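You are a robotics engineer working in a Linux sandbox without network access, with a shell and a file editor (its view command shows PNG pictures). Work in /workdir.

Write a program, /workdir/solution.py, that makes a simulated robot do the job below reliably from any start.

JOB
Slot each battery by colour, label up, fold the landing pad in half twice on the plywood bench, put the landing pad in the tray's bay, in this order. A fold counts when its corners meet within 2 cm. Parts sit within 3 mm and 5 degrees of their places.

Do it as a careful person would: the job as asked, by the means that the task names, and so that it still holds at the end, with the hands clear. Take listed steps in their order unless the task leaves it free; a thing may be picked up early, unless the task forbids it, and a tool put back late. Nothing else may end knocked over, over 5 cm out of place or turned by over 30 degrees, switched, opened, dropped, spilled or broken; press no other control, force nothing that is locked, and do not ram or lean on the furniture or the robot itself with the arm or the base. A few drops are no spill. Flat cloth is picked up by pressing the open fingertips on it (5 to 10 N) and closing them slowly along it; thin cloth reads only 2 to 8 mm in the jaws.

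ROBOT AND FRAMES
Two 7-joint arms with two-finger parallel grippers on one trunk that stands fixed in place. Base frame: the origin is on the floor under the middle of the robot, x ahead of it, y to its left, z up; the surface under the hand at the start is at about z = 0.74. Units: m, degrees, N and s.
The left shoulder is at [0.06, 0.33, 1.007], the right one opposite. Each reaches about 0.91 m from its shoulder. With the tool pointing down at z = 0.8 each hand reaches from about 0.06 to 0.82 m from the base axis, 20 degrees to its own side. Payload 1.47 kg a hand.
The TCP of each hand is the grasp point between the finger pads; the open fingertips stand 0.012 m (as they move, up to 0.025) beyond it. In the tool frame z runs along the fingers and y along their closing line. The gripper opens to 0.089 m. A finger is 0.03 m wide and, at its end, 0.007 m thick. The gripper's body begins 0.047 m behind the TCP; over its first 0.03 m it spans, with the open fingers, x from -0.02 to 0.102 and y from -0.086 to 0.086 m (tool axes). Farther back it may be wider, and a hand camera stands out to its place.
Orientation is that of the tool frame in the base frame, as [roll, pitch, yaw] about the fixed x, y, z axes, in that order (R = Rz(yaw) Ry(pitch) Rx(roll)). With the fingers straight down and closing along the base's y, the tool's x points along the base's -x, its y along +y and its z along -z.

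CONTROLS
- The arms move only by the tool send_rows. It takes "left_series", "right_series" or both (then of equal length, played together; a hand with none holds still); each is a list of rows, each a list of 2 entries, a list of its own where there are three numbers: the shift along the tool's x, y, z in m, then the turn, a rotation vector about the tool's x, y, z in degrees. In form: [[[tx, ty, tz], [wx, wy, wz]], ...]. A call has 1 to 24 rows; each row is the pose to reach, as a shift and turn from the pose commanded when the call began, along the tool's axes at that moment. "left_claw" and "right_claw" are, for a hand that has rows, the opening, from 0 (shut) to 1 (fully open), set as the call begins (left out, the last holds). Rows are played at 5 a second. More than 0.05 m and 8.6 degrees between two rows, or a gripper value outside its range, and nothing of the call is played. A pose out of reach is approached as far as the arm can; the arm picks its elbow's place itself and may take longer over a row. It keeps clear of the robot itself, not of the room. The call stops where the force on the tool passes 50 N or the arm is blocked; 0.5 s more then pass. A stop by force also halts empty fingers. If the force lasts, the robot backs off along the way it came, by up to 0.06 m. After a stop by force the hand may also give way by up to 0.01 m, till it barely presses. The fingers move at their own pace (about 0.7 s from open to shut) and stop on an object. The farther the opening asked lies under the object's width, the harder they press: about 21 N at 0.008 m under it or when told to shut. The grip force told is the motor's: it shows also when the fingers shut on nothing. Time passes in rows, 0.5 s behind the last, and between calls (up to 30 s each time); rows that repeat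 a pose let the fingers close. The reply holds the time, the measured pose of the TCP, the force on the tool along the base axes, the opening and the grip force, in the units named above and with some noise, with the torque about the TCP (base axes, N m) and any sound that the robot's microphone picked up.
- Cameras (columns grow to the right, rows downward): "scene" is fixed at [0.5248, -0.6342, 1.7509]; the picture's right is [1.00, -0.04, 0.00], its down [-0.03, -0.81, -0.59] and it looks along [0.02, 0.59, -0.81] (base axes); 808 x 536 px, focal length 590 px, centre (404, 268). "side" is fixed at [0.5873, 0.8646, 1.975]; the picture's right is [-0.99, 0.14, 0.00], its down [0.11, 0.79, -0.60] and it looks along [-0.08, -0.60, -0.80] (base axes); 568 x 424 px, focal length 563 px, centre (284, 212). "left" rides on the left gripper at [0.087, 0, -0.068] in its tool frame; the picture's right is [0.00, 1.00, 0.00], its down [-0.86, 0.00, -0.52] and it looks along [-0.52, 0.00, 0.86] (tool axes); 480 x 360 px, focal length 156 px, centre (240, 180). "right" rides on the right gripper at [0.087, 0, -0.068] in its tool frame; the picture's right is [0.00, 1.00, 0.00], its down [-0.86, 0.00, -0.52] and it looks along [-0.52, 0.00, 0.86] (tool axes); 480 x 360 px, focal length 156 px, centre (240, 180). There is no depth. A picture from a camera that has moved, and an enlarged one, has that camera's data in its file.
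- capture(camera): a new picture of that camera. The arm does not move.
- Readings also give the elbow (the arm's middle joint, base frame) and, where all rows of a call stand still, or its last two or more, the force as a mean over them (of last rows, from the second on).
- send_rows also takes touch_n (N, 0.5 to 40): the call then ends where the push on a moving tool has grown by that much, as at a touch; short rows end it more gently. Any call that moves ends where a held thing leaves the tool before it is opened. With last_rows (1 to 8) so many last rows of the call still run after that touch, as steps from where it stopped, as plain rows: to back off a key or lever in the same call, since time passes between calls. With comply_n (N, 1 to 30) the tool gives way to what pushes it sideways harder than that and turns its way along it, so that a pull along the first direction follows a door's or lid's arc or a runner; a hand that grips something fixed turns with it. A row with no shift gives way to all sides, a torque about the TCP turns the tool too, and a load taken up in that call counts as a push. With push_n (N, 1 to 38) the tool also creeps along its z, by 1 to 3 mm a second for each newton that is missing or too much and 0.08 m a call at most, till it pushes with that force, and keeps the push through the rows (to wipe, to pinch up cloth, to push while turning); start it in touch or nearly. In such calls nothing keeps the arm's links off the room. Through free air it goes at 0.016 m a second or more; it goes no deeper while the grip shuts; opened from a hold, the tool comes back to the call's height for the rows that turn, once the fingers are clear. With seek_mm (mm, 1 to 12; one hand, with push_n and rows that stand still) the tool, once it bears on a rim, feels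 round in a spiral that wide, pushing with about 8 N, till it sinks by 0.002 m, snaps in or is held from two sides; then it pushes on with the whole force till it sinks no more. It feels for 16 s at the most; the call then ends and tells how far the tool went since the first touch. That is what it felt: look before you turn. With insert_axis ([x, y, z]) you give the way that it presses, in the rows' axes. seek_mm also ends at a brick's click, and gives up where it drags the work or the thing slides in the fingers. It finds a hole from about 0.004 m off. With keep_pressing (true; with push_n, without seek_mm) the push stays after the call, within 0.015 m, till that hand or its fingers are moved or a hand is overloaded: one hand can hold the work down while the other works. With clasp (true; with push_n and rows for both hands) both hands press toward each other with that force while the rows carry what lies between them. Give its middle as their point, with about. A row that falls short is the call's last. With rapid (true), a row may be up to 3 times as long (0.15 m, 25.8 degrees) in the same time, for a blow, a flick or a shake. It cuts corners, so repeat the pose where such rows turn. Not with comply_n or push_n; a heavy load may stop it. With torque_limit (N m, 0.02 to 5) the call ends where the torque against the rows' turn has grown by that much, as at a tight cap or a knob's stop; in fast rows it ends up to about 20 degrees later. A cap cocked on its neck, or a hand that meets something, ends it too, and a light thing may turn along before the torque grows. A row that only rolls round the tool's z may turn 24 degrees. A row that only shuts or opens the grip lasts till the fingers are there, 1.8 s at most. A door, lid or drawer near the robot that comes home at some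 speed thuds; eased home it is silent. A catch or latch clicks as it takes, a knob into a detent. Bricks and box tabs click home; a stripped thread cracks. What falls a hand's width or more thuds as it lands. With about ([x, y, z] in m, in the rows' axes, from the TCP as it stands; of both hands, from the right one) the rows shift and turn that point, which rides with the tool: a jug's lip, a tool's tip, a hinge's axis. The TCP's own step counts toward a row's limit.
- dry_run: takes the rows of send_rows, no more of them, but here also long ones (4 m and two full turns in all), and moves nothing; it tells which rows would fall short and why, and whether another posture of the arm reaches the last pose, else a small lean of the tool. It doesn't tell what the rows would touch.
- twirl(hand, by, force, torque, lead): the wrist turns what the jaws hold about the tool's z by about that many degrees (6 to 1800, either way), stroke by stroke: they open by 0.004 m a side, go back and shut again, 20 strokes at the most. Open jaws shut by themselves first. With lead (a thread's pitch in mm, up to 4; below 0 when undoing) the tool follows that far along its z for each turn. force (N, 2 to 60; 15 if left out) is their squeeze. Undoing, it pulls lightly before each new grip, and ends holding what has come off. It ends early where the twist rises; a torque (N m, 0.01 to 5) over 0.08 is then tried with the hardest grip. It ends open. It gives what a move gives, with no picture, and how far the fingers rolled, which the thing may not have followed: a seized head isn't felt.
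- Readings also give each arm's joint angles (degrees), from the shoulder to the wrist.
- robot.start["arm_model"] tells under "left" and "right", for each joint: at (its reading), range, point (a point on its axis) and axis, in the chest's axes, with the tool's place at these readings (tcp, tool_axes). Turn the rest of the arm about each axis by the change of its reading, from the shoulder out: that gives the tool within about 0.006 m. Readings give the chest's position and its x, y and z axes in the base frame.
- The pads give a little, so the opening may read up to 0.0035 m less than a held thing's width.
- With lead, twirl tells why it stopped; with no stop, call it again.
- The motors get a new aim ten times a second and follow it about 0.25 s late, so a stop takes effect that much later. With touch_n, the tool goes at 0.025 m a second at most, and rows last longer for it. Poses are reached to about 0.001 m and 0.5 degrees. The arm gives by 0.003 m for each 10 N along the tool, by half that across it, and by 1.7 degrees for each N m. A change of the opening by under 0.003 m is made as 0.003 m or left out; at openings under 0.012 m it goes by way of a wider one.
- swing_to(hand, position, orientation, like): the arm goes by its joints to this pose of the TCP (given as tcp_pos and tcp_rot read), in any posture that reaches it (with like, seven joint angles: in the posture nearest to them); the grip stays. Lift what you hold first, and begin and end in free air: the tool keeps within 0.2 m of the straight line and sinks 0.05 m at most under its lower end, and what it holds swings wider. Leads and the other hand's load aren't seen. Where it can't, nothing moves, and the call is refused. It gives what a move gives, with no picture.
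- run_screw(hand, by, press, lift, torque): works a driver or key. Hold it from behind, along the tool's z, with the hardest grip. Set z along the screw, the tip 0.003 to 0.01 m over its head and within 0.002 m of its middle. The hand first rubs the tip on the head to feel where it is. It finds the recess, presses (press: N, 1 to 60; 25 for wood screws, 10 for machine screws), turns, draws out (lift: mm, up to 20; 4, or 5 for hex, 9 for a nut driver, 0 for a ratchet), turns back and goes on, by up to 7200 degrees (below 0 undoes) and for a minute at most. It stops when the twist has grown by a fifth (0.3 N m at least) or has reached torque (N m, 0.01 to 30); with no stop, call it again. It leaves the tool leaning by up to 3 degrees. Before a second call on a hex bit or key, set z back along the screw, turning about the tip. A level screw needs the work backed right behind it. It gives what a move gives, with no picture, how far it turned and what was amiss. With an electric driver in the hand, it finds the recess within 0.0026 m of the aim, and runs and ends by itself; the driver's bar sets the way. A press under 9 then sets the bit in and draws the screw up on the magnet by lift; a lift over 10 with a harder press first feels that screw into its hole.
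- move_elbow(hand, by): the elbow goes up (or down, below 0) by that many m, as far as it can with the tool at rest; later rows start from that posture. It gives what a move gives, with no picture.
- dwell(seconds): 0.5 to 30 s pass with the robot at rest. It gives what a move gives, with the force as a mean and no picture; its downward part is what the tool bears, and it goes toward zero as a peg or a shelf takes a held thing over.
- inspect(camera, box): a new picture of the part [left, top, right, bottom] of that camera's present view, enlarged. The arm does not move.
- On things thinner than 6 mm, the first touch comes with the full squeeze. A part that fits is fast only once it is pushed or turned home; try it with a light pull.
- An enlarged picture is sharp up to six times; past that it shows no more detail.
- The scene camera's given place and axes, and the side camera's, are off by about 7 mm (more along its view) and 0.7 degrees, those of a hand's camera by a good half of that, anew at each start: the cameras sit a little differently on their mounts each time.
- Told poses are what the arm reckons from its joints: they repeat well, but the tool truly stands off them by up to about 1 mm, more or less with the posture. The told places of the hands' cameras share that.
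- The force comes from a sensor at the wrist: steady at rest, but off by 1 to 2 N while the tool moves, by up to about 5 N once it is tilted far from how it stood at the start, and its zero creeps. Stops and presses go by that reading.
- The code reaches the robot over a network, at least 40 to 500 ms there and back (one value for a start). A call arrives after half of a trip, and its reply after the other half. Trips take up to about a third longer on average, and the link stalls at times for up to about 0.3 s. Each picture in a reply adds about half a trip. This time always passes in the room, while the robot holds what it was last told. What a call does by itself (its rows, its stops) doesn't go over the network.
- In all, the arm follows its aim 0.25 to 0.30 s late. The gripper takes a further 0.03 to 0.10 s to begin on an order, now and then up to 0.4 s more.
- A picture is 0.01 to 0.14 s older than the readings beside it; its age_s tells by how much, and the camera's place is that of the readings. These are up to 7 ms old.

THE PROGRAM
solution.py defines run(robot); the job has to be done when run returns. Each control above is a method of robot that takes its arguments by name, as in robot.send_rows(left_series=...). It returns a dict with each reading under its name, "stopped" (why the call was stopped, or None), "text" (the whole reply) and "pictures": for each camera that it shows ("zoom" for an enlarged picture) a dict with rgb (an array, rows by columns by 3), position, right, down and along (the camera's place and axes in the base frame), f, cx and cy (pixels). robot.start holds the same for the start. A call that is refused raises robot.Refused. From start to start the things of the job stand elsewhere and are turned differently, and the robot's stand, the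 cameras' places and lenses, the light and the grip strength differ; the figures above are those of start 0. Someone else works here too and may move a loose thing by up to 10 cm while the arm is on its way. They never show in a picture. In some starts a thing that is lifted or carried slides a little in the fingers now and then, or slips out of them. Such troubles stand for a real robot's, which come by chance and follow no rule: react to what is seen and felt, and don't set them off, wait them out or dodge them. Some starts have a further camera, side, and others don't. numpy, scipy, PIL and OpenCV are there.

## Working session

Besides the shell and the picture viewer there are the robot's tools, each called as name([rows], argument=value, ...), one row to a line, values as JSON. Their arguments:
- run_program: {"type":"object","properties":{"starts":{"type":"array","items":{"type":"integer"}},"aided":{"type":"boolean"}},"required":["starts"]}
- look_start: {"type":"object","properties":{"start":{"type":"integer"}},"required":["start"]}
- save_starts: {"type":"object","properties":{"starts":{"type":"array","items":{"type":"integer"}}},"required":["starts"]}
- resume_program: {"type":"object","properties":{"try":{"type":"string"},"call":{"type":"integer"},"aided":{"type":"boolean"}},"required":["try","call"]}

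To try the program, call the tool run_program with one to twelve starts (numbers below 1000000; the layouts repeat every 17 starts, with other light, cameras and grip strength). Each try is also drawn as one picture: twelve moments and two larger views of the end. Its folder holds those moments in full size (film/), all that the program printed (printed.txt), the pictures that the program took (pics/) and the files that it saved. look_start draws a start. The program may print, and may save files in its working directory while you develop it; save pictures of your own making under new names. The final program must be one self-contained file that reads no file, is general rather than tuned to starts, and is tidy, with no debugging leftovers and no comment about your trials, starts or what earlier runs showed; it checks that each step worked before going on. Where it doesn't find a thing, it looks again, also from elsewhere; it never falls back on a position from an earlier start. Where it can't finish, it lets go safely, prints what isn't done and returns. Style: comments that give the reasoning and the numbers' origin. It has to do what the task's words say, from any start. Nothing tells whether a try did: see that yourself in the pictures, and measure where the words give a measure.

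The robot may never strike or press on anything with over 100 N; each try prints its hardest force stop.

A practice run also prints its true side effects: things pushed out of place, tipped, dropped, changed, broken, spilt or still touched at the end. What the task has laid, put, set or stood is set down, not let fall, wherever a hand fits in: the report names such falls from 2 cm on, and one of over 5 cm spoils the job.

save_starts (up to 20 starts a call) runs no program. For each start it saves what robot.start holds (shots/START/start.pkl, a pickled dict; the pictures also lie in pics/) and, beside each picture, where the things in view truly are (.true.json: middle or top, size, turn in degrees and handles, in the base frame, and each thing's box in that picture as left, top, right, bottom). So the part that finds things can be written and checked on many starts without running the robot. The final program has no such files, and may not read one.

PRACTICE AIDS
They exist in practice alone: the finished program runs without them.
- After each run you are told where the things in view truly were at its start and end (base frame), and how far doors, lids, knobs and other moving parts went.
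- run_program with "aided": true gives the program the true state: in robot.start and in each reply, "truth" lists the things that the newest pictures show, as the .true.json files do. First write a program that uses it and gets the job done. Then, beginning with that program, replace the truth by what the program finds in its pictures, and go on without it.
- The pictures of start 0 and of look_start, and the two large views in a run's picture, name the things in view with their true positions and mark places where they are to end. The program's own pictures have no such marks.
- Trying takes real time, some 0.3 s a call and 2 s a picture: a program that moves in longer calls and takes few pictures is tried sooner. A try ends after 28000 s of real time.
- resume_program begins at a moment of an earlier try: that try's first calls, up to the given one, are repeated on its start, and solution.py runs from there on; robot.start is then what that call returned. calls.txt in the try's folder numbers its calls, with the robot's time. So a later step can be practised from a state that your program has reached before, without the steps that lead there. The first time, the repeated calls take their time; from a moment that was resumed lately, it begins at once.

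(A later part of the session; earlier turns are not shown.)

```bash
cd /workdir && cat src/e_pad.py src/f_main.py
```

```text
# ---------------------------------------------------------------- the landing pad

Outline = namedtuple("Outline", "points middle size turn area")

PAD = 0.33
PINCH = 0.04            # opening for a pinch; wider ones bunch the cloth and jam in the jaws
ONE_PLY = 0.0008        # empty jaws read 0, and about 2 mm for each ply
ON_CLOTH = BENCH + 0.11  # a hand at this height is well clear of the lying pad
# Places of the left camera, 0.38 m over the bench, from which to see the pad's near edge.
PAD_SURVEY = [(0.68, 0.2), (0.6, 0.3), (0.7, 0.38), (0.68, 0.02), (0.5, 0.15)]
# The hanging pad is drawn away from the robot as it touches down (x, z of the hands), so that
# its hem trails flat and isn't folded under; then the hands come back over the lying part.
HANG = (-0.03, 1.12)
DRAPE = [(-0.01, 1.09), (0.11, 1.035), (0.29, 0.855), (0.23, 0.875), (0.18, 0.87)]
SKEW = -30


def unit(heading):
    return np.array([np.cos(np.radians(heading)), np.sin(np.radians(heading))])


def frame(turn):
    """Rows: the directions ahead and to the left, turned by some degrees."""
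    return np.array([unit(turn), unit(turn + 90)])


def turn_of(left, right):
    """By how much the line between two points is turned from the base's y axis."""
    return np.degrees(np.arctan2(*(left - right)[::-1])) - 90


def outline_in(view, floor=BENCH):
    """The largest orange patch, laid on a floor; None if there is none."""
    rgb, points = view.plan(np.array([0, 0, floor + 0.001, 0, 0]), (0.2, 1.0), (-0.8, 0.7), 0.0015)
    # The chroma of plywood is about (0.2, -0.35), that of the pad (0.9, -1.2).
    c = chroma(rgb)
    orange = (c[..., 0] > 0.52) & (c[..., 1] < -0.55) & (rgb[..., 0] > 60)
    white = (c[..., 1] > -0.16) & (rgb[..., 2] > 135)
    # No white print is over 45 mm from orange; growing the mask bridges its blurred border.
    mask = np.uint8(orange | white & (cv2.dilate(np.uint8(orange), np.ones((61, 61))) > 0))
    parts = cv2.connectedComponents(cv2.dilate(mask, np.ones((7, 7))))[1] * mask
    counts = np.bincount(parts.ravel(), minlength=2)[1:]
    if counts.max() < 200:
        return None
    points = points[parts == 1 + counts.argmax()][:, :2]
    hull = cv2.convexHull(points.astype(np.float32))
    middle, _, angle = cv2.minAreaRect(hull)
    turn = wrapped(angle, 90)
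    return Outline(points, np.array(middle), np.ptp(points @ frame(turn).T, axis=0), turn,
                   cv2.contourArea(hull))


def corner(outline, heading):
    return outline.points[np.argmax(outline.points @ unit(heading))]


def corner_near(arms, hand, expected, heading):
    """A corner of the pad, in an enlarged picture; None if it isn't about where expected."""
    outline = outline_in(arms.look(hand, np.r_[expected, BENCH], 0.05))
    if outline is not None:
        near = outline.points[np.abs(outline.points - expected).max(axis=1) < 0.045]
        if len(near):
            seen = corner(outline._replace(points=near), heading)
            if np.linalg.norm(seen - expected) < 0.025:
                return seen
    return None


def has_shape(outline, size):
    """A full rectangle of this size. Corners 2 cm apart would widen it by 1 cm or more."""
    return (np.abs(np.sort(outline.size) - np.sort(size)).max() < 0.025
            and outline.area > 0.85 * np.prod(outline.size))


def look_down(arms, hand, near, yaw, floor=BENCH):
    """The folded pad's outline, seen from straight above; searched for if it isn't near."""
    for spot in [near] + [np.subtract(place, (0.08, 0)) for place in PAD_SURVEY]:
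        for _ in range(3):
            # The camera sees 40 degrees toward the fingers but only 18 the other way.
            place = np.r_[np.minimum(spot - 0.06 * unit(yaw), (0.76, 1)), BENCH + 0.33]
            arms.travel(hand, within_reach(hand, camera_at(place, yaw)), ON_CLOTH,
                        opening=FULL_OPENING)
            outline = outline_in(arms.look(hand), floor)
            if outline is None:
                break
            if np.linalg.norm(outline.middle - spot) < 0.04:
                return outline
            spot = outline.middle
    raise Unfinished("I can't find the landing pad")


def press(arms, poses, width, force, rows=3):
    """Set the opening while the fingertips keep pressing on the cloth, at the poses' places."""
    paths = {}
    for hand, pose in poses.items():
        rise = tips_at(width) - tips_at(arms.width(hand))
        paths[hand] = [at_height(pose, arms.aims[hand][2] + rise)] * rows
    arms.play(paths, dict.fromkeys(poses, width), push_n=force)
    for hand in poses:
        arms.aims[hand][2] = arms.pose(hand)[2]


def tips_at(opening):
    """The fingers swing on links, so their tips go farther from the TCP as they close."""
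    return np.interp(opening, (0.03, 0.06, FULL_OPENING), (TIP, 0.021, 0.013))


def pinch(arms, poses, opening, sweep=(0.0, 0.0), floor=BENCH, wad=0.0065):
    """Press the open fingertips on the cloth with 7 N and close them slowly.

    Meanwhile the hands shift by sweep: half the opening keeps one finger where it is. There is no
    step between 14 mm and shut, because the jaws reach narrow openings by way of wider ones.
    """
    arms.go({hand: [at_height(pose, floor + tips_at(opening) + 0.005)]
             for hand, pose in poses.items()}, step=0.02, openings=dict.fromkeys(poses, opening))
    for width in np.r_[np.linspace(opening, 0.014, 1 + int(np.ceil((opening - 0.014) / 0.012))), 0]:
        shift = np.r_[np.multiply(sweep, 1 - width / opening), np.zeros(4)]
        ends = {hand: pose + shift for hand, pose in poses.items()}
        press(arms, ends, width, 7, rows=3 if width in (opening, 0) else 1)
    # Jaws that stop on a wad hold only the plies in it. Eased and shut again, they flatten it.
    for _ in range(3):
        jammed = {hand: pose for hand, pose in ends.items() if arms.width(hand) > wad}
        if jammed:
            press(arms, jammed, 0.014, 3, rows=2)
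            press(arms, jammed, 0, 3)


def pat(arms, hand, xy, yaw, floor=BENCH):
    """Press the cloth flat at one place. Its plies rub, so it mostly stays down."""
    pose = leaned(hand, hand_pose(xy, floor + TIP, yaw))
    arms.travel(hand, at_height(pose, pose[2] + 0.035), pose[2] + 0.06, opening=0)
    arms.move(hand, pose, step=0.006, touch_n=3)
    arms.move(hand, at_height(pose, pose[2] + 0.06), step=0.02)


def leaned(hand, pose):
    """The pose, leaned about the fingertips just as far as the arm needs to reach it."""
    heading = np.degrees(np.arctan2(*(pose[:2] - SHOULDER[hand])[::-1]))
    for lean in range(0, 40, 2):
        result = np.r_[pose[:4], leaning(lean, heading)]
        result[:3] += (0, 0, -TIP) - attitude(result).apply([0, 0, TIP])
        if overreach(hand, result) < 0:
            break
    return result


def abreast(left, right, z):
    """Both hands over two points, jaws closing across the line between them, cameras leftward."""
    turn = turn_of(left, right)
    return {"left": hand_pose(left, z, 270 + turn), "right": hand_pose(right, z, turn - 90)}


def follow(arms, stations, step=0.025, **options):
    return arms.go({hand: [poses[hand] for poses in stations] for hand in SIDE}, step, **options)


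def grips_at(corners, ahead, inward, z):
    """Both hands' poses, ahead of two corners (one distance for each hand) and inward of them."""
    x, y = frame(turn_of(*corners))
    return abreast(corners[0] + ahead[0] * x - inward * y, corners[1] + ahead[1] * x + inward * y, z)


def near_corners(arms):
    """The left and the right end of the spread pad's edge toward the robot."""
    for place in PAD_SURVEY:
        arms.travel("left", camera_at(np.r_[place, BENCH + 0.38], 180), 1.0, opening=FULL_OPENING)
        outline = outline_in(arms.look("left"))
        if outline is not None:
            corners = corner(outline, 135), corner(outline, -135)
            if abs(np.linalg.norm(np.subtract(*corners)) - PAD) < 0.025:
                return corners
    raise Unfinished("I can't make out the landing pad's corners")


def draw_nearer(arms, corners):
    """Slide the pad toward the right arm by its right corner, along its diagonal to keep it flat."""
    heading = turn_of(*corners) - 135
    pose = hand_pose(corners[1] - 0.03 * unit(heading), BENCH + TIP + 0.004, 180)
    arms.travel("left", pose, ON_CLOTH, opening=0)
    arms.play({"left": [pose] * 3}, push_n=5)
    arms.aims["left"][2] = arms.pose("left")[2]
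    arms.move("left", arms.aims["left"] + np.r_[0.1 * unit(heading), np.zeros(4)], step=0.01,
              push_n=5)
    arms.move("left", at_height(arms.pose("left"), ON_CLOTH))


def both_hold(arms):
    return min(arms.width(hand) for hand in SIDE) > ONE_PLY


def release(arms, hands, opening=0.035):
    """Let go of cloth that lies just under the fingertips, and lift the hands off it."""
    arms.play({hand: [arms.aims[hand]] * 3 for hand in hands}, dict.fromkeys(hands, opening))
    arms.go({hand: [at_height(arms.aims[hand], ON_CLOTH)] for hand in hands}, step=0.02)


def take_near_corners(arms):
    """Pinch both near corners and lift them a little. Returns how far apart the hands are."""
    for _ in range(6):
        corners = near_corners(arms)
        if overreach("right", hand_pose(corners[1], BENCH + TIP, 0)) > -0.02:
            draw_nearer(arms, corners)
            continue
        follow(arms, [grips_at(corners, (0, 0), 0, z) for z in (0.9, 0.83)], 0.04,
               openings=dict.fromkeys(SIDE, PINCH))
        turn = turn_of(*corners)
        corners = [corner_near(arms, hand, expected, turn + 135 * SIDE[hand])
                   for hand, expected in zip(SIDE, corners)]
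        if not any(seen is None for seen in corners):
            # The outer finger stands on the bench and scoops the edge up; the fingers' sides
            # are flush with the pad's sides.
            poses = grips_at(corners, (0.015, 0.015), IN1, 0.8)
            follow(arms, [poses])
            pinch(arms, poses, PINCH)
            follow(arms, [poses], 0.02)
            if both_hold(arms):
                return np.linalg.norm(poses["left"][:2] - poses["right"][:2])
            follow(arms, [grips_at(corners, (0.015, 0.015), IN1, BENCH + 0.03)], 0.01)
            release(arms, SIDE)
        arms.park("right")
    raise Unfinished("I can't pick up the landing pad")


def drape(arms, station):
    """Hang the held cloth up and lay its lower half on the bench. Returns each camera's outline."""
    follow(arms, [station(*HANG)], 0.035)
    arms.robot.dwell(seconds=1)
    follow(arms, [station(*place) for place in DRAPE])
    outlines = [outline_in(arms.look(hand)) for hand in SIDE]
    if None in outlines or not both_hold(arms):
        raise Unfinished("the landing pad slipped")
    return outlines


def stations_from(hem, turn, span):
    """Both hands' poses, as a function of how far they are ahead of a hem and how high."""
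    x, y = frame(turn)

    def station(ahead, z):
        poses = abreast(hem + ahead * x + span / 2 * y, hem + ahead * x - span / 2 * y, z)
        return {hand: leaned(hand, pose) for hand, pose in poses.items()}
    return station


def lies_straight(corners):
    """A corner that is turned under or pleated shortens the hem or sets it askew."""
    return (abs(np.linalg.norm(np.subtract(*corners)) - PAD) < 0.01
            and abs(turn_of(*corners) - SKEW) < 3.5)


def fold_toward_robot(arms, hem):
    """The first fold. Returns the middle of the strip that it makes.

    The pad is hung up by its near corners, which also lets a turned-over corner fall open, draped
    on the bench with its lower hem's middle at hem, and the held corners are laid on the other two.
    """
    for tries_left in (3, 2, 1, 0):
        span = take_near_corners(arms)
        outlines = drape(arms, stations_from(hem, SKEW, span))
        # The held part is in the air and seems wider than it is; 150 degrees picks the lying corners.
        corners = [corner(outline, SKEW + 150 * SIDE[hand]) for hand, outline in zip(SIDE, outlines)]
        if lies_straight(corners) or not tries_left:
            break
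        # A corner's own weight may not open an old crease, but the whole pad's does. So spread
        # it with the lower hem toward the robot, and take it by that hem the next time.
        station = stations_from(np.array([hem[0], 0.18]), 0, span)
        follow(arms, [station(*place) for place in [HANG] + DRAPE[:3] + [(0.33, 0.785)]])
        release(arms, SIDE)
        arms.park("right")
    inward = (np.linalg.norm(np.subtract(*corners)) - span) / 2 - 0.003
    # The pinched hem stands up in the jaws, and falls out ahead of them as they open.
    ahead = np.array(LAND1)
    follow(arms, [grips_at(corners, ahead + 0.03, inward, 0.82),
                  grips_at(corners, ahead, inward, 0.79)])
    follow(arms, [grips_at(corners, ahead, inward, BENCH + TIP + 0.017)], 0.006)
    release(arms, SIDE)
    return np.mean(corners, axis=0) + PAD / 4 * unit(turn_of(*corners))


def hem_place(arms):
    """Where to lay the first fold: on the bench, yet near enough for the second one."""
    arms.travel("right", camera_at(np.array([0.42, -0.1, BENCH + 0.33]), -90), HOVER)
    rgb, points = arms.look("right").plan(np.array([0, 0, BENCH, 0, 0]), (0.12, 0.42), (-0.28, -0.04),
                                          0.004)
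    arms.park("right")
    # Floor and stand are less than half as bright as plywood.
    profile = np.nanmedian(rgb[..., 1], axis=1)
    edge = points[np.flatnonzero(profile < 0.65 * np.nanmedian(profile[-25:])).max(initial=0), 0, 0]
    return np.array([edge + 0.04 + PAD / 2 * frame(SKEW)[1, 0], 0.1])


def astride(hem_corner, turn, z, span=0.135):
    """Both hands at the strip's right end, jaws closing along it, cameras outward.

    They lean by 3 degrees, which brings the finger on the bench as low as the lower layer
    although the other finger stands on two layers.
    """
    x, y = frame(turn)
    first, tilt = hem_corner + 0.014 * x + 0.015 * y, leaning(3, turn + 90)
    return {"left": hand_pose(first, z, turn, tilt),
            "right": hand_pose(first + span * x, z, turn - 180, tilt)}


def shifted(poses, shift, z):
    return {hand: hand_pose(pose[:2] + shift, z, pose[3], pose[4:]) for hand, pose in poses.items()}


def left_behind(arms, hand, outward, floor=BENCH):
    """Whether a layer still lies on the floor beyond the jaws, which have drawn back from it."""
    outline = outline_in(arms.look(hand, arms.aims[hand], 0.08), floor)
    return outline is None or ((outline.points - arms.aims[hand][:2]) @ outward).max() > 0.02


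def take_right_end(arms, near):
    """Pinch both corners of the strip's right end and lift them a little. Returns its turn."""
    for _ in range(4):
        arms.travel("right", hand_pose(near + 0.22 * unit(SKEW - 30), 0.9, SKEW - 180), ON_CLOTH)
        strip = look_down(arms, "left", near, SKEW)
        near, turn = strip.middle, SKEW + wrapped(strip.turn - SKEW, 90)
        if not has_shape(strip, (PAD / 2, PAD + 0.015)):
            raise Unfinished("the landing pad doesn't lie as it should after the first fold")
        corners = [corner(strip, turn - 135), corner(strip, turn - 45)]
        follow(arms, [astride(corners[0], turn, 0.9), astride(corners[0], turn, 0.83)], 0.04,
               openings=dict.fromkeys(SIDE, PINCH))
        corners = [corner_near(arms, hand, expected, turn - 90 - 45 * SIDE[hand])
                   for hand, expected in zip(SIDE, corners)]
        if not any(seen is None for seen in corners):
            break
    else:
        raise Unfinished("I can't make out the folded landing pad's corners")
    turn = turn_of(*corners) - 90
    x, y = frame(turn)
    poses = astride(corners[0], turn, 0.79, max(np.linalg.norm(np.subtract(*corners)) - 0.028, 0.13))
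    empty = dict(poses)
    for _ in range(5):
        arms.go({hand: [pose] for hand, pose in empty.items()})
        pinch(arms, empty, PINCH)
        follow(arms, [shifted(poses, 0.02 * y, 0.815)], 0.015)
        missed = [hand for hand in SIDE if arms.width(hand) < ONE_PLY
                  or hand == "left" and left_behind(arms, hand, -y)]
        if not missed:
            return turn
        follow(arms, [shifted(poses, 0, BENCH + TIP + 0.008)], 0.01)
        release(arms, missed, PINCH)
        empty = {}
        for hand in missed:
            expected = poses[hand][:2] - 0.015 * (y + SIDE[hand] * x)
            seen = corner_near(arms, hand, expected, turn - 90 - 45 * SIDE[hand])
            poses[hand][:2] += 0 if seen is None else (seen - expected) @ y * y
            empty[hand] = poses[hand]
    raise Unfinished("I can't get hold of both layers of the landing pad")


def fold_to_right(arms, near):
    """The second fold, made like the first but along the strip. Returns the middle of the pad."""
    turn = take_right_end(arms, near)
    poses, (x, y) = dict(arms.aims), frame(turn)

    def station(left, z):
        raised = shifted(poses, (left - 0.03) * y + np.interp(left, (-0.01, 0.11), (SWAY, 0)) * x, z)
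        return {hand: pose if overreach(hand, pose) < 0 else leaned(hand, pose)
                for hand, pose in raised.items()}

    follow(arms, [station(0.1, 0.95)], 0.035)
    target = corner(drape(arms, station)[0], turn - 120)
    shift = target + (0.014 + LAND2[0]) * x + LAND2[1] * y - poses["left"][:2]
    follow(arms, [shifted(poses, shift + 0.03 * y, 0.82), shifted(poses, shift, 0.79)])
    follow(arms, [shifted(poses, shift, BENCH + TIP + 0.017)], 0.006)
    release(arms, SIDE)
    arms.park("left")
    return target + PAD / 4 * (x + y)


def take_spine(arms, near, floor):
    """Pinch the middle of the second crease. Returns the pad's outline before the pinch.

    The inner finger pins the pad while the outer one sweeps all the layers up against it.
    """
    hand, opening = "right", W3
    for attempt in range(6):
        outline = look_down(arms, hand, near, -180, floor)
        near, (x, y) = outline.middle, frame(outline.turn)
        if attempt == 0 and not has_shape(outline, (PAD / 2, PAD / 2)):
            raise Unfinished("the landing pad doesn't lie as it should after the second fold")
        along = near @ x + (-0.007, 0.008, -0.02)[attempt % 3]

        def grip(seen):
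            edge = (seen.points[np.abs(seen.points @ x - along) < 0.015] @ y).max(initial=-1)
            return hand_pose(along * x + (edge + OUT2 - opening / 2) * y, floor + 0.08,
                             outline.turn - 180)

        arms.travel(hand, grip(outline), ON_CLOTH, opening=opening)
        close = outline_in(arms.look(hand, np.r_[grip(outline)[:2] + 0.03 * x, floor], 0.07), floor)
        if close is None or np.linalg.norm(
                corner(close, outline.turn + 45) - corner(outline, outline.turn + 45)) > 0.02:
            continue
        pose = grip(close)
        arms.move(hand, at_height(pose, floor + 0.06))
        pinch(arms, {hand: pose}, opening, -y * opening / 2, floor, 0.0085)
        low = arms.aims[hand]
        arms.move(hand, low + np.r_[-0.005 * y, 0.035, np.zeros(3)], step=0.015)
        if arms.width(hand) > ONE_PLY:
            return outline
        # Opening toward the edge strokes the cloth flat again.
        low = at_height(low, floor + TIP + 0.006)
        arms.move(hand, low, step=0.015)
        arms.move(hand, low + np.r_[opening * y, np.zeros(4)], step=0.01, opening=0.03)
    raise Unfinished("I can't get hold of all the landing pad's layers")


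def lay_in_bay(arms, tray, near, floor=BENCH):
    """Carry the pad by its spine, and draw it into the bay so that it trails flat."""
    pad = take_spine(arms, near, floor)
    x, y = frame(tray.pose[3])
    start = arms.aims["right"]
    hanging = PAD / 2 - (W3 - OUT2)
    touch = BAY_FLOOR + TIP + hanging
    # High enough to clear the slotted packs, whose tops are 49 mm over the bench, by 35 mm.
    high = BENCH + 0.049 + 0.035 + TIP + hanging + 0.01
    yaw = tray.pose[3] - 180
    end = point_on(tray.pose, BAY_X)[:2] + (start[:2] - pad.middle) @ unit(pad.turn) * x
    end += (PAD / 4 - W3 / 2) * y

    def station(to_go, z):
        return leaned("right", hand_pose(end - to_go * y, z, yaw))

    arms.move("right", hand_pose(start[:2] - 0.6 * hanging * unit(pad.turn + 90), high, yaw),
              step=0.02)
    arms.move("right", station(0.17, high), step=0.03)
    arms.move("right", station(0.17, touch + 0.025), station(0.1, touch - 0.015),
              station(0.02, 0.8), station(0, 0.782), step=0.02)
    release(arms, ["right"])


def lies_in_bay(tray, outline):
    x, y = ((outline.points - tray.pose[:2]) @ frame(tray.pose[3]).T).T
    return np.abs(x - BAY_X).max() < BAY[0] / 2 and np.abs(y).max() < BAY[1] / 2


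def stow_pad(arms, tray, near):
    floor = BENCH
    for _ in range(3):
        tray = refind_tray(arms, tray)
        lay_in_bay(arms, tray, near, floor)
        tray = refind_tray(arms, tray)
        pad = look_down(arms, "right", point_on(tray.pose, BAY_X)[:2], -180, BAY_FLOOR)
        if lies_in_bay(tray, pad):
            x, y = frame(pad.turn)
            pat(arms, "right", corner(pad, pad.turn - 135) + 0.012 * (x + y), -180, BAY_FLOOR)
            return tray
        near = pad.middle
    raise Unfinished("the landing pad isn't in the bay")


IN1, SWAY = 0.05, 0.06
LAND1, LAND2, OUT2, W3 = (0.025, 0.016), (-0.004, 0.023), 0.007, 0.065
BAY_X, BAY = 0.208, (0.264, 0.302)


def run(robot):
    arms = Arms(robot)
    try:
        arms.swing("left", hand_pose((0.36, 0.45), 1.0, 90))
        tray = slot_packs(arms, find_tray(arms))
        near = fold_to_right(arms, fold_toward_robot(arms, hem_place(arms)))
        stow_pad(arms, tray, near)
        arms.park("right")
    except Unfinished as trouble:
        print("Not done:", trouble)
```

```bash
cd /workdir && cat src/a_head.py src/b_vision.py src/c_arms.py
```

```text
"""Slot the flight packs by colour, fold the landing pad twice, lay it in the tray's bay.

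Lengths are in m and angles in degrees, in the base frame. All places come from the two hand
cameras; the constants are sizes of the things and of the robot.
"""
from collections import namedtuple
from itertools import product

import cv2
import numpy as np
from scipy.ndimage import gaussian_filter1d
from scipy.optimize import least_squares
from scipy.spatial.transform import Rotation

# The robot, from its data sheet.
BENCH = 0.74
SHOULDER = {"left": np.array([0.06, 0.33]), "right": np.array([0.06, -0.33])}
SIDE = {"left": 1, "right": -1}
FULL_OPENING = 0.089
CAMERA_ON_TOOL = np.array([0.087, 0.0, -0.068])
TOOL_DOWN = Rotation.from_euler("xyz", [180, 0, 180], degrees=True)
TIP = 0.025      # nearly shut fingertips stand this far beyond the TCP
WRIST = 0.247    # from the TCP back to the wrist's middle
REACH = 0.69     # from a shoulder, tool straight down at the bench, less 2 cm to spare

# The things, as measured in plan views.
PACK = np.array([0.062, 0.034, 0.033])
LABEL_OFFSET = 0.0056                       # from the pack's middle, along it
FOAM = BENCH + 0.030                        # top of the foam, on which the colour strips lie
POCKET_FLOOR = BENCH + 0.016
BAY_FLOOR = BENCH + 0.004
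TRAY_RIM = BENCH + 0.036
SLOT_Y = 0.074 * np.array([1.5, 0.5, -0.5, -1.5])
POCKET_X = 0.031                            # tray frame: origin amid the strips, x to the bay
TRAY_X, TRAY_Y = (-0.016, 0.344), (-0.155, 0.155)


class Unfinished(Exception):
    """A step that could not be made to work."""


# ---------------------------------------------------------------- pictures

def axes_of(pose):
    """Rows x, y, z of a flat thing whose pose is (x, y, z, yaw, pitch)."""
    return Rotation.from_euler("ZY", pose[3:5], degrees=True).as_matrix().T


def point_on(pose, x, y=0.0, z=0.0):
    return pose[:3] + np.array([x, y, z]) @ axes_of(pose)


def wrapped(angle, period=360.0):
    return (angle + period / 2) % period - period / 2


class View:
    """A picture with its camera, corrected by the mount's error (shift, rotation vector)."""

    def __init__(self, picture, mount, gains):
        self.rgb = picture["rgb"].astype(np.float32) * np.float32(gains)
        self.f = picture["f"]
        self.centre = np.array([picture["cx"], picture["cy"]]) - 0.5
        self.told_place = np.array(picture["position"])
        self.told_axes = np.array([picture[name] for name in ("right", "down", "along")])
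        self.remount(mount)

    def remount(self, mount):
        self.mount = mount
        self.place = self.told_place + mount[:3] @ self.told_axes
        self.axes = Rotation.from_rotvec(-mount[3:], degrees=True).as_matrix() @ self.told_axes
        return self

    def project(self, points):
        d = (points - self.place) @ self.axes.T
        return self.centre + self.f * d[..., :2] / np.maximum(d[..., 2:], 1e-3)

    def on_plane(self, pixels, origin, normal):
        rays = (pixels - self.centre) / self.f @ self.axes[:2] + self.axes[2]
        return self.place + rays * ((origin - self.place) @ normal / (rays @ normal))[..., None]

    def sample(self, points):
        """Colours at a 2-D array of points; NaN outside the picture."""
        uv = self.project(points).astype(np.float32)
        return cv2.remap(self.rgb, uv[..., 0], uv[..., 1], cv2.INTER_LINEAR,
                         borderValue=(np.nan,) * 3)

    def plan(self, pose, xs, ys, cell):
        """The colours and the points of a grid laid in the plane of a pose."""
        x, y = (np.arange(lo + cell / 2, hi, cell) for lo, hi in (xs, ys))
        axes = axes_of(pose)
        points = pose[:3] + x[:, None, None] * axes[0] + y[None, :, None] * axes[1]
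        return self.sample(points), points

    def colour(self, pose, xs, ys):
        rgb = self.plan(pose, xs, ys, 0.001)[0].reshape(-1, 3)
        rgb = rgb[np.isfinite(rgb[:, 0])]
        return np.median(rgb, axis=0) if len(rgb) else np.ones(3)


def chroma(rgb):
    """Colour apart from brightness: (0, 0) for grey."""
    r, g, b = np.moveaxis(np.log(np.maximum(rgb, 4.0)), -1, 0)
    return np.stack([r - g, b - g], axis=-1)


def paint(rgb):
    """High on white, pink, green and blue, even in shadow; low on black and on yellow print."""
    r, g, b = np.moveaxis(rgb, -1, 0)
    return b + 2 * np.abs(r - 1.2 * g + 0.2 * b) + np.maximum(b - g, 0)


def wood_gains(view):
    """Channel gains that give the bench, the commonest bright thing in view, plywood's colour."""
    rgb = view.plan(np.array([0, 0, BENCH, 0, 0]), (0.3, 0.95), (-0.7, 0.5), 0.005)[0]
    rgb = rgb[np.isfinite(rgb[..., 0])]
    rgb = rgb[rgb[:, 1] > 0.75 * np.percentile(rgb[:, 1], 75)]
    return np.array([190.0, 155.0, 110.0]) / np.median(rgb, axis=0)


def slopes(image, faint):
    """Gradients scaled to unit length, so that glare and shadow don't matter, unless faint."""
    image = cv2.GaussianBlur(image, (0, 0), 0.6)
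    g = np.nan_to_num(np.dstack(np.gradient(image)))
    return (g / np.sqrt((g ** 2).sum(axis=2, keepdims=True) + faint ** 2)).astype(np.float32)


class Mark:
    """A flat pattern of known size: rectangles on a plain ground, each (x0, x1, y0, y1, shade).

    All of them make the template by which it is found; the sides of the first few, which are
    sharp, then give its pose to a fraction of a millimetre.
    """

    def __init__(self, ground, rectangles, sharp):
        self.ground, self.rectangles = ground, rectangles
        self.darker = ground[4] > rectangles[0][4]
        points, normals = [], []
        for x0, x1, y0, y1, _ in rectangles[:sharp]:
            for t in np.linspace(0.15, 0.85, 4):
                x, y = x0 + t * (x1 - x0), y0 + t * (y1 - y0)
                points += [(x0, y, 0), (x1, y, 0), (x, y0, 0), (x, y1, 0)]
                normals += [(-1, 0, 0), (1, 0, 0), (0, -1, 0), (0, 1, 0)]
        self.points, self.normals = np.array(points), np.array(normals, float)

    def template(self, cell):
        x0, x1, y0, y1, shade = self.ground
        x, y = (np.arange(lo + cell / 2, hi, cell) for lo, hi in ((x0, x1), (y0, y1)))
        image = np.full((len(x), len(y)), shade, np.float32)
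        for a, b, c, d, tone in self.rectangles:
            cover = np.outer(*(np.clip(np.minimum(t - lo, hi - t) / cell + 0.5, 0, 1)
                               for t, lo, hi in ((x, a, b), (y, c, d))))
            image += cover * (tone - image)
        g = np.dstack(np.gradient(image))
        return (g / np.linalg.norm(g, axis=2).sum()).astype(np.float32)

    def search(self, view, middle, radius, heights, yaws, cell=0.001, least=0.58):
        """Level poses, best first, at which the picture's slopes agree with the template's."""
        template, (x0, x1, y0, y1, _) = self.template(cell), self.ground
        found = []
        for z, yaw in product(heights, yaws):
            pose = np.r_[middle[:2], z, yaw, 0.0]
            rgb, points = view.plan(pose, (x0 - radius, x1 + radius),
                                    (y0 - radius, y1 + radius), cell)
            # The strongest channel is high for every paint, blue too, and low for black.
            score = cv2.matchTemplate(slopes(rgb.max(axis=2), 4.0), template, cv2.TM_CCORR)
            peaks = (score > least) & (score == cv2.dilate(score, np.ones((9, 9))))
            corner = np.array([x0 + cell / 2, y0 + cell / 2, 0]) @ axes_of(pose)
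            found += [(score[i, j], np.r_[points[i, j] - corner, yaw, 0.0])
                      for i, j in np.argwhere(peaks)]
        return [pose for _, pose in sorted(found, key=lambda hit: -hit[0])]

    def edges(self, view, pose, reach, cone=90):
        """Pixels of the steepest step within reach of each edge point, and which are real.

        Only points within cone degrees of straight below the camera count.
        """
        axes = axes_of(pose)
        points, normals = pose[:3] + self.points @ axes, self.normals @ axes
        across = np.linspace(-1.3, 1.3, 53) * reach
        lines = points[:, None] + across[None, :, None] * normals[:, None]
        along = np.cross(normals, axes[2])[:, None]
        profile = paint(np.mean([view.sample(lines + t * along)
                                 for t in np.linspace(-0.002, 0.002, 7)], axis=0))
        rays = view.place - points
        steep = rays[:, 2] > np.cos(np.radians(cone)) * np.linalg.norm(rays, axis=1)
        inside = np.isfinite(profile).all(axis=1) & steep
        profile = np.nan_to_num(profile) * (1 if self.darker else -1)
        slope = gaussian_filter1d(profile, 2.0, axis=1, order=1)
        row, best = np.arange(len(points)), slope[:, 6:-6].argmax(axis=1) + 6
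        a, b, c = (slope[row, best + k] for k in (-1, 0, 1))
        between = np.clip(0.5 * (a - c) / np.minimum(a - 2 * b + c, -1e-6), -1, 1)
        shift = across[best] + between * (across[1] - across[0])
        step = profile[row, best + 6] - profile[row, best - 6]
        return view.project(points + shift[:, None] * normals), inside & (step > 8)

    def solve(self, sightings, pose, free):
        """Least squares over the free ones of the pose's 5 and the mount's 6 numbers.

        Returns the pose, the mount, and how many edge points fit to 0.5 mm.
        """
        unit = np.r_[[0.004] * 3, 4.0, 4.0, [0.004] * 3, [0.4] * 3]
        first = np.r_[pose, sightings[0][0].mount]

        def state(step):
            x = first.copy()
            x[free] += step * unit[free]
            return x

        def misfit(step):
            x = state(step)
            axes, errors = axes_of(x), []
            for view, pixels, real in sightings:
                seen = (view.remount(x[5:]).on_plane(pixels, x[:3], axes[2]) - x[:3]) @ axes.T
                errors.append(((seen - self.points) * self.normals).sum(axis=1)[real])
            # The mount's error is about one unit in each number, which serves as its prior.
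            return np.r_[np.concatenate(errors) / 0.00025, x[5:] / unit[5:], 0.1 * step]

        step = np.zeros(len(free))
        for loss in ("soft_l1", "cauchy"):
            step = least_squares(misfit, step, loss=loss).x
        x = state(step)
        return x[:5], x[5:], int((np.abs(misfit(step)[:-6 - len(free)]) < 2).sum())

    def fit(self, view, pose, free=(0, 1, 3), reaches=(0.0025, 0.002, 0.0015), cone=90):
        """The refined pose, the number of edge points that bear it out, and those points."""
        for reach in reaches:
            sighting = (view, *self.edges(view, pose, reach, cone))
            pose, _, support = self.solve([sighting], pose, list(free))
        return pose, support, sighting


# Four bright strips on black foam; a black label with a line of yellow print on a bright pack.
STRIPS = Mark((-0.013, 0.06, -0.148, 0.148, 0.0),
              [(-0.0081, 0.0081, y - 0.0291, y + 0.0291, 1.0) for y in SLOT_Y], sharp=4)
YELLOW_PRINT = (-0.0166, 0.0166, -0.009, -0.0023)
LABEL = Mark((-0.035, 0.024, -0.0165, 0.0165, 1.0),
             [(-0.01923, 0.01923, -0.01382, 0.01382, 0.0), YELLOW_PRINT + (0.8,),
              (-0.0166, 0.0035, 0.004, 0.008, 0.4)], sharp=1)

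Pack = namedtuple("Pack", "label slot")


def middle_of(label):
    """The middle of a pack's top, from its label's pose."""
    return point_on(label, -LABEL_OFFSET)


def slot_for(rgb, strip_chromas):
    """The strip that has this colour. Glare pales a colour but keeps its hue."""
    c = chroma(rgb)
    errors = [np.linalg.norm(c - s * np.clip(c @ s / (s @ s + 1e-9), 0.3, 1.6))
              for s in strip_chromas]
    return int(np.argmin(errors))


def packs_in(view, middle, radius, strip_chromas, floors=(BENCH,)):
    """The packs that lie label up on one of the floors, within radius of a point."""
    packs = []
    for label in LABEL.search(view, middle, radius, np.add(floors, PACK[2]), range(0, 360, 8)):
        if any(np.linalg.norm(label[:2] - pack.label[:2]) < 0.03 for pack in packs):
            continue
        ink, black = (view.plan(label, YELLOW_PRINT[:2], ys, 0.001)[0].mean(axis=(0, 1))
                      for ys in (YELLOW_PRINT[2:], (0.0, 0.012)))
        body = view.colour(label, (-0.032, -0.022), (-0.012, 0.012))
        ink_yellow, black_yellow = (rgb[:2].min() - rgb[2] for rgb in (ink, black))
        if ink_yellow > black_yellow + 20 and black_yellow < 15 and black.max() < 0.8 * body.max():
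            packs.append(Pack(label, slot_for(body, strip_chromas)))
    return packs


# ---------------------------------------------------------------- arms

def hand_pose(xy, z, yaw, tilt=(0.0, 0.0)):
    """A hand's pose: TCP, yaw from tool-down, and a tilt (rotation vector about base x, y).

    Yaw is not wrapped. It runs from 0 to 330 for the left wrist and from 0 to -330 for the
    right one, so that a straight line between two poses never meets the wrist's stop.
    """
    return np.r_[xy[:2], z, yaw, tilt]


def attitude(pose):
    return (Rotation.from_rotvec([pose[4], pose[5], 0], degrees=True)
            * Rotation.from_euler("z", pose[3], degrees=True) * TOOL_DOWN)


def pose_from(position, rotation, near_yaw):
    z = rotation.apply([0, 0, 1])
    tilt = np.array([z[1], -z[0], 0]) * np.arccos(np.clip(-z[2], -1, 1)) / (np.hypot(*z[:2]) + 1e-9)
    yaw = (Rotation.from_rotvec(-tilt) * rotation * TOOL_DOWN.inv()).as_rotvec(degrees=True)[2]
    return np.r_[position, near_yaw + wrapped(yaw - near_yaw), np.degrees(tilt[:2])]


def at_height(pose, z):
    return np.r_[pose[:2], z, pose[3:]]


def camera_at(place, yaw):
    """The upright hand pose that puts the hand's camera at a place."""
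    tcp = place - attitude(hand_pose((0, 0), 0, yaw)).apply(CAMERA_ON_TOOL)
    return hand_pose(tcp, tcp[2], yaw)


def leaning(degrees, heading):
    """The tilt that points the fingers toward a heading and takes the wrist the other way."""
    return degrees * np.array([np.sin(np.radians(heading)), -np.cos(np.radians(heading))])


def overreach(hand, pose):
    """By how much the wrist would be too far from the shoulder; below 0 where it isn't."""
    wrist = pose[:3] - attitude(pose).apply([0, 0, WRIST])
    return np.linalg.norm(wrist - np.r_[SHOULDER[hand], 1.007]) - REACH


def within_reach(hand, pose):
    """The pose, drawn toward the shoulder as far as need be."""
    pose = pose.copy()
    while overreach(hand, pose) > 0:
        pose[:2] += 0.01 * (SHOULDER[hand] - pose[:2])
    return pose


class Arms:
    """The robot's controls in terms of poses in the base frame, and its cameras as views."""

    def __init__(self, robot):
        self.robot, self.reply = robot, robot.start
        self.mounts = {camera: np.zeros(6) for camera in ("left", "right", "scene")}
        self.gains = {}
        self.aims = {hand: self.pose(hand) for hand in SIDE}

    def pose(self, hand):
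        joints = self.reply[hand + "_joint angles"]
        rotation = Rotation.from_euler("xyz", self.reply[hand + "_tcp_rot"], degrees=True)
        # With the elbow up, joints 1, 3 and 7 are about upright and add up to the yaw.
        rough_yaw = SIDE[hand] * (180 + joints[6] - joints[0] - joints[2])
        return pose_from(np.array(self.reply[hand + "_tcp_pos"]), rotation, rough_yaw)

    def width(self, hand):
        return self.reply[hand + "_grip_width"]

    def swing(self, hand, pose):
        """Go through free air into the elbow-up posture, in which the joints have most room."""
        x, y = pose[:2] - SHOULDER[hand]
        inward = -SIDE[hand] * np.degrees(np.arctan2(y, x))
        like = [inward, 0, 0, 110, 0, 70, SIDE[hand] * pose[3] - 180 + inward]
        self.reply = self.robot.swing_to(
            hand=hand, position=pose[:3].tolist(), like=[float(q) for q in like],
            orientation=attitude(pose).as_euler("xyz", degrees=True).tolist())
        self.aims[hand] = self.pose(hand)

    def play(self, poses, openings=None, **options):
        """One call: a row for each pose of each hand. Returns why it stopped early, or None."""
        for hand, series in poses.items():
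            now = self.aims[hand]
            back = attitude(now).inv()
            options[hand + "_series"] = [
                [back.apply(pose[:3] - now[:3]).tolist(),
                 (back * attitude(pose)).as_rotvec(degrees=True).tolist()] for pose in series]
        for hand, opening in (openings or {}).items():
            options[hand + "_claw"] = float(np.clip(opening / FULL_OPENING, 0, 1))
        self.reply = self.robot.send_rows(**options)
        stopped = self.reply["stopped"]
        for hand, series in poses.items():
            # Rows count from the commanded pose, round which the measured one jitters by a
            # millimetre. So keep the last row as the aim, unless the hand didn't get there.
            error = self.pose(hand) - series[-1]
            astray = np.linalg.norm(error[:3]) > 0.006 or np.linalg.norm(error[3:]) > 3
            self.aims[hand] = series[-1] + error * (1.0 if stopped or astray else 0.15)
        return stopped

    def go(self, paths, step=0.04, openings=None, **options):
        """Follow each hand's waypoints, in step with one another, by step (m) a row at most."""
        stops = np.array([[self.aims[hand], *path] for hand, path in paths.items()])
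        rows = []
        for k in range(stops.shape[1] - 1):
            leg = stops[:, k + 1] - stops[:, k]
            count = 1 + int(max(np.linalg.norm(leg[:, :3], axis=1).max() / step,
                                np.linalg.norm(leg[:, 3:], axis=1).max() / 7.0))
            rows += [stops[:, k] + leg * (i + 1) / count for i in range(count)]
        for first in range(0, len(rows), 24):
            series = np.array(rows[first:first + 24]).swapaxes(0, 1)
            stopped = self.play(dict(zip(paths, series)), openings, **options)
            if stopped:
                return stopped
        return None

    def move(self, hand, *path, opening=None, **options):
        openings = None if opening is None else {hand: opening}
        return self.go({hand: path}, openings=openings, **options)

    def set_opening(self, hand, opening):
        self.play({hand: [self.aims[hand]]}, {hand: opening})

    def travel(self, hand, pose, height, **options):
        """Up to a clear height, across, and down to the pose."""
        now = self.aims[hand]
        path = [at_height(now, height)] if now[2] < height - 0.005 else []
        if pose[2] < height - 0.005:
            path.append(at_height(pose, height))
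        return self.move(hand, *path, pose, **options)

    def park(self, hand):
        """To the near side of the bench, clear of the other hand and of the work."""
        self.travel(hand, hand_pose((0.36, 0.45 * SIDE[hand]), 1.0, 90 * SIDE[hand]), 0.88)

    def look(self, camera, around=None, radius=0.0):
        """A new view: the whole picture, or enlarged on a level square around a point."""
        picture = self.robot.capture(camera=camera)["pictures"][camera]
        if camera not in self.gains:
            self.gains[camera] = wood_gains(View(picture, self.mounts[camera], np.ones(3)))
        view = View(picture, self.mounts[camera], self.gains[camera])
        if around is None:
            return view
        square = np.array([[-1, -1, 0], [-1, 1, 0], [1, -1, 0], [1, 1, 0]]) * np.r_[radius * np.ones(2), 0]
        pixels, size = view.project(around[:3] + square), np.array(view.rgb.shape[1::-1])
        half = size / 2 * np.clip((np.ptp(pixels, axis=0) / size).max(), 1 / 6, 1)
        middle = np.clip((pixels.min(axis=0) + pixels.max(axis=0)) / 2, half, size - half)
        box = [int(v) for v in np.r_[middle - half, middle + half]]
        picture = self.robot.inspect(camera=camera, box=box)["pictures"]["zoom"]
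        return View(picture, self.mounts[camera], self.gains[camera])


def calibrate(arms, hand, mark, pose, stations, span):
    """Find the error of a hand camera's mount, by seeing one mark from several sides.

    As told, the camera is several millimetres off, and a pocket leaves only one to spare.
    Returns the mark's pose, or None if the views don't agree: the mark may have been moved.
    """
    views, sightings = [], []
    for station in stations:
        arms.move(hand, within_reach(hand, station))
        views.append(arms.look(hand, pose, span))
        hits = mark.search(views[-1], pose, 0.025, pose[2] + np.linspace(-0.014, 0.014, 5),
                           pose[3] + np.array([-4, 0, 4]), least=0.5)
        if not hits:
            return None
        sightings.append(mark.fit(views[-1], hits[0], (0, 1, 2, 3), (0.003, 0.002, 0.0015))[2])
    free = [0, 1, 3, 5, 6, 7, 8, 9, 10]
    pose, mount, _ = mark.solve(sightings, pose, free)
    sightings = [(view.remount(mount), *mark.edges(view, pose, 0.002)) for view in views]
    pose, mount, support = mark.solve(sightings, pose, free)
    if support < 0.6 * len(views) * len(mark.points):
        return None
    arms.mounts[hand] = mount
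    return pose
```

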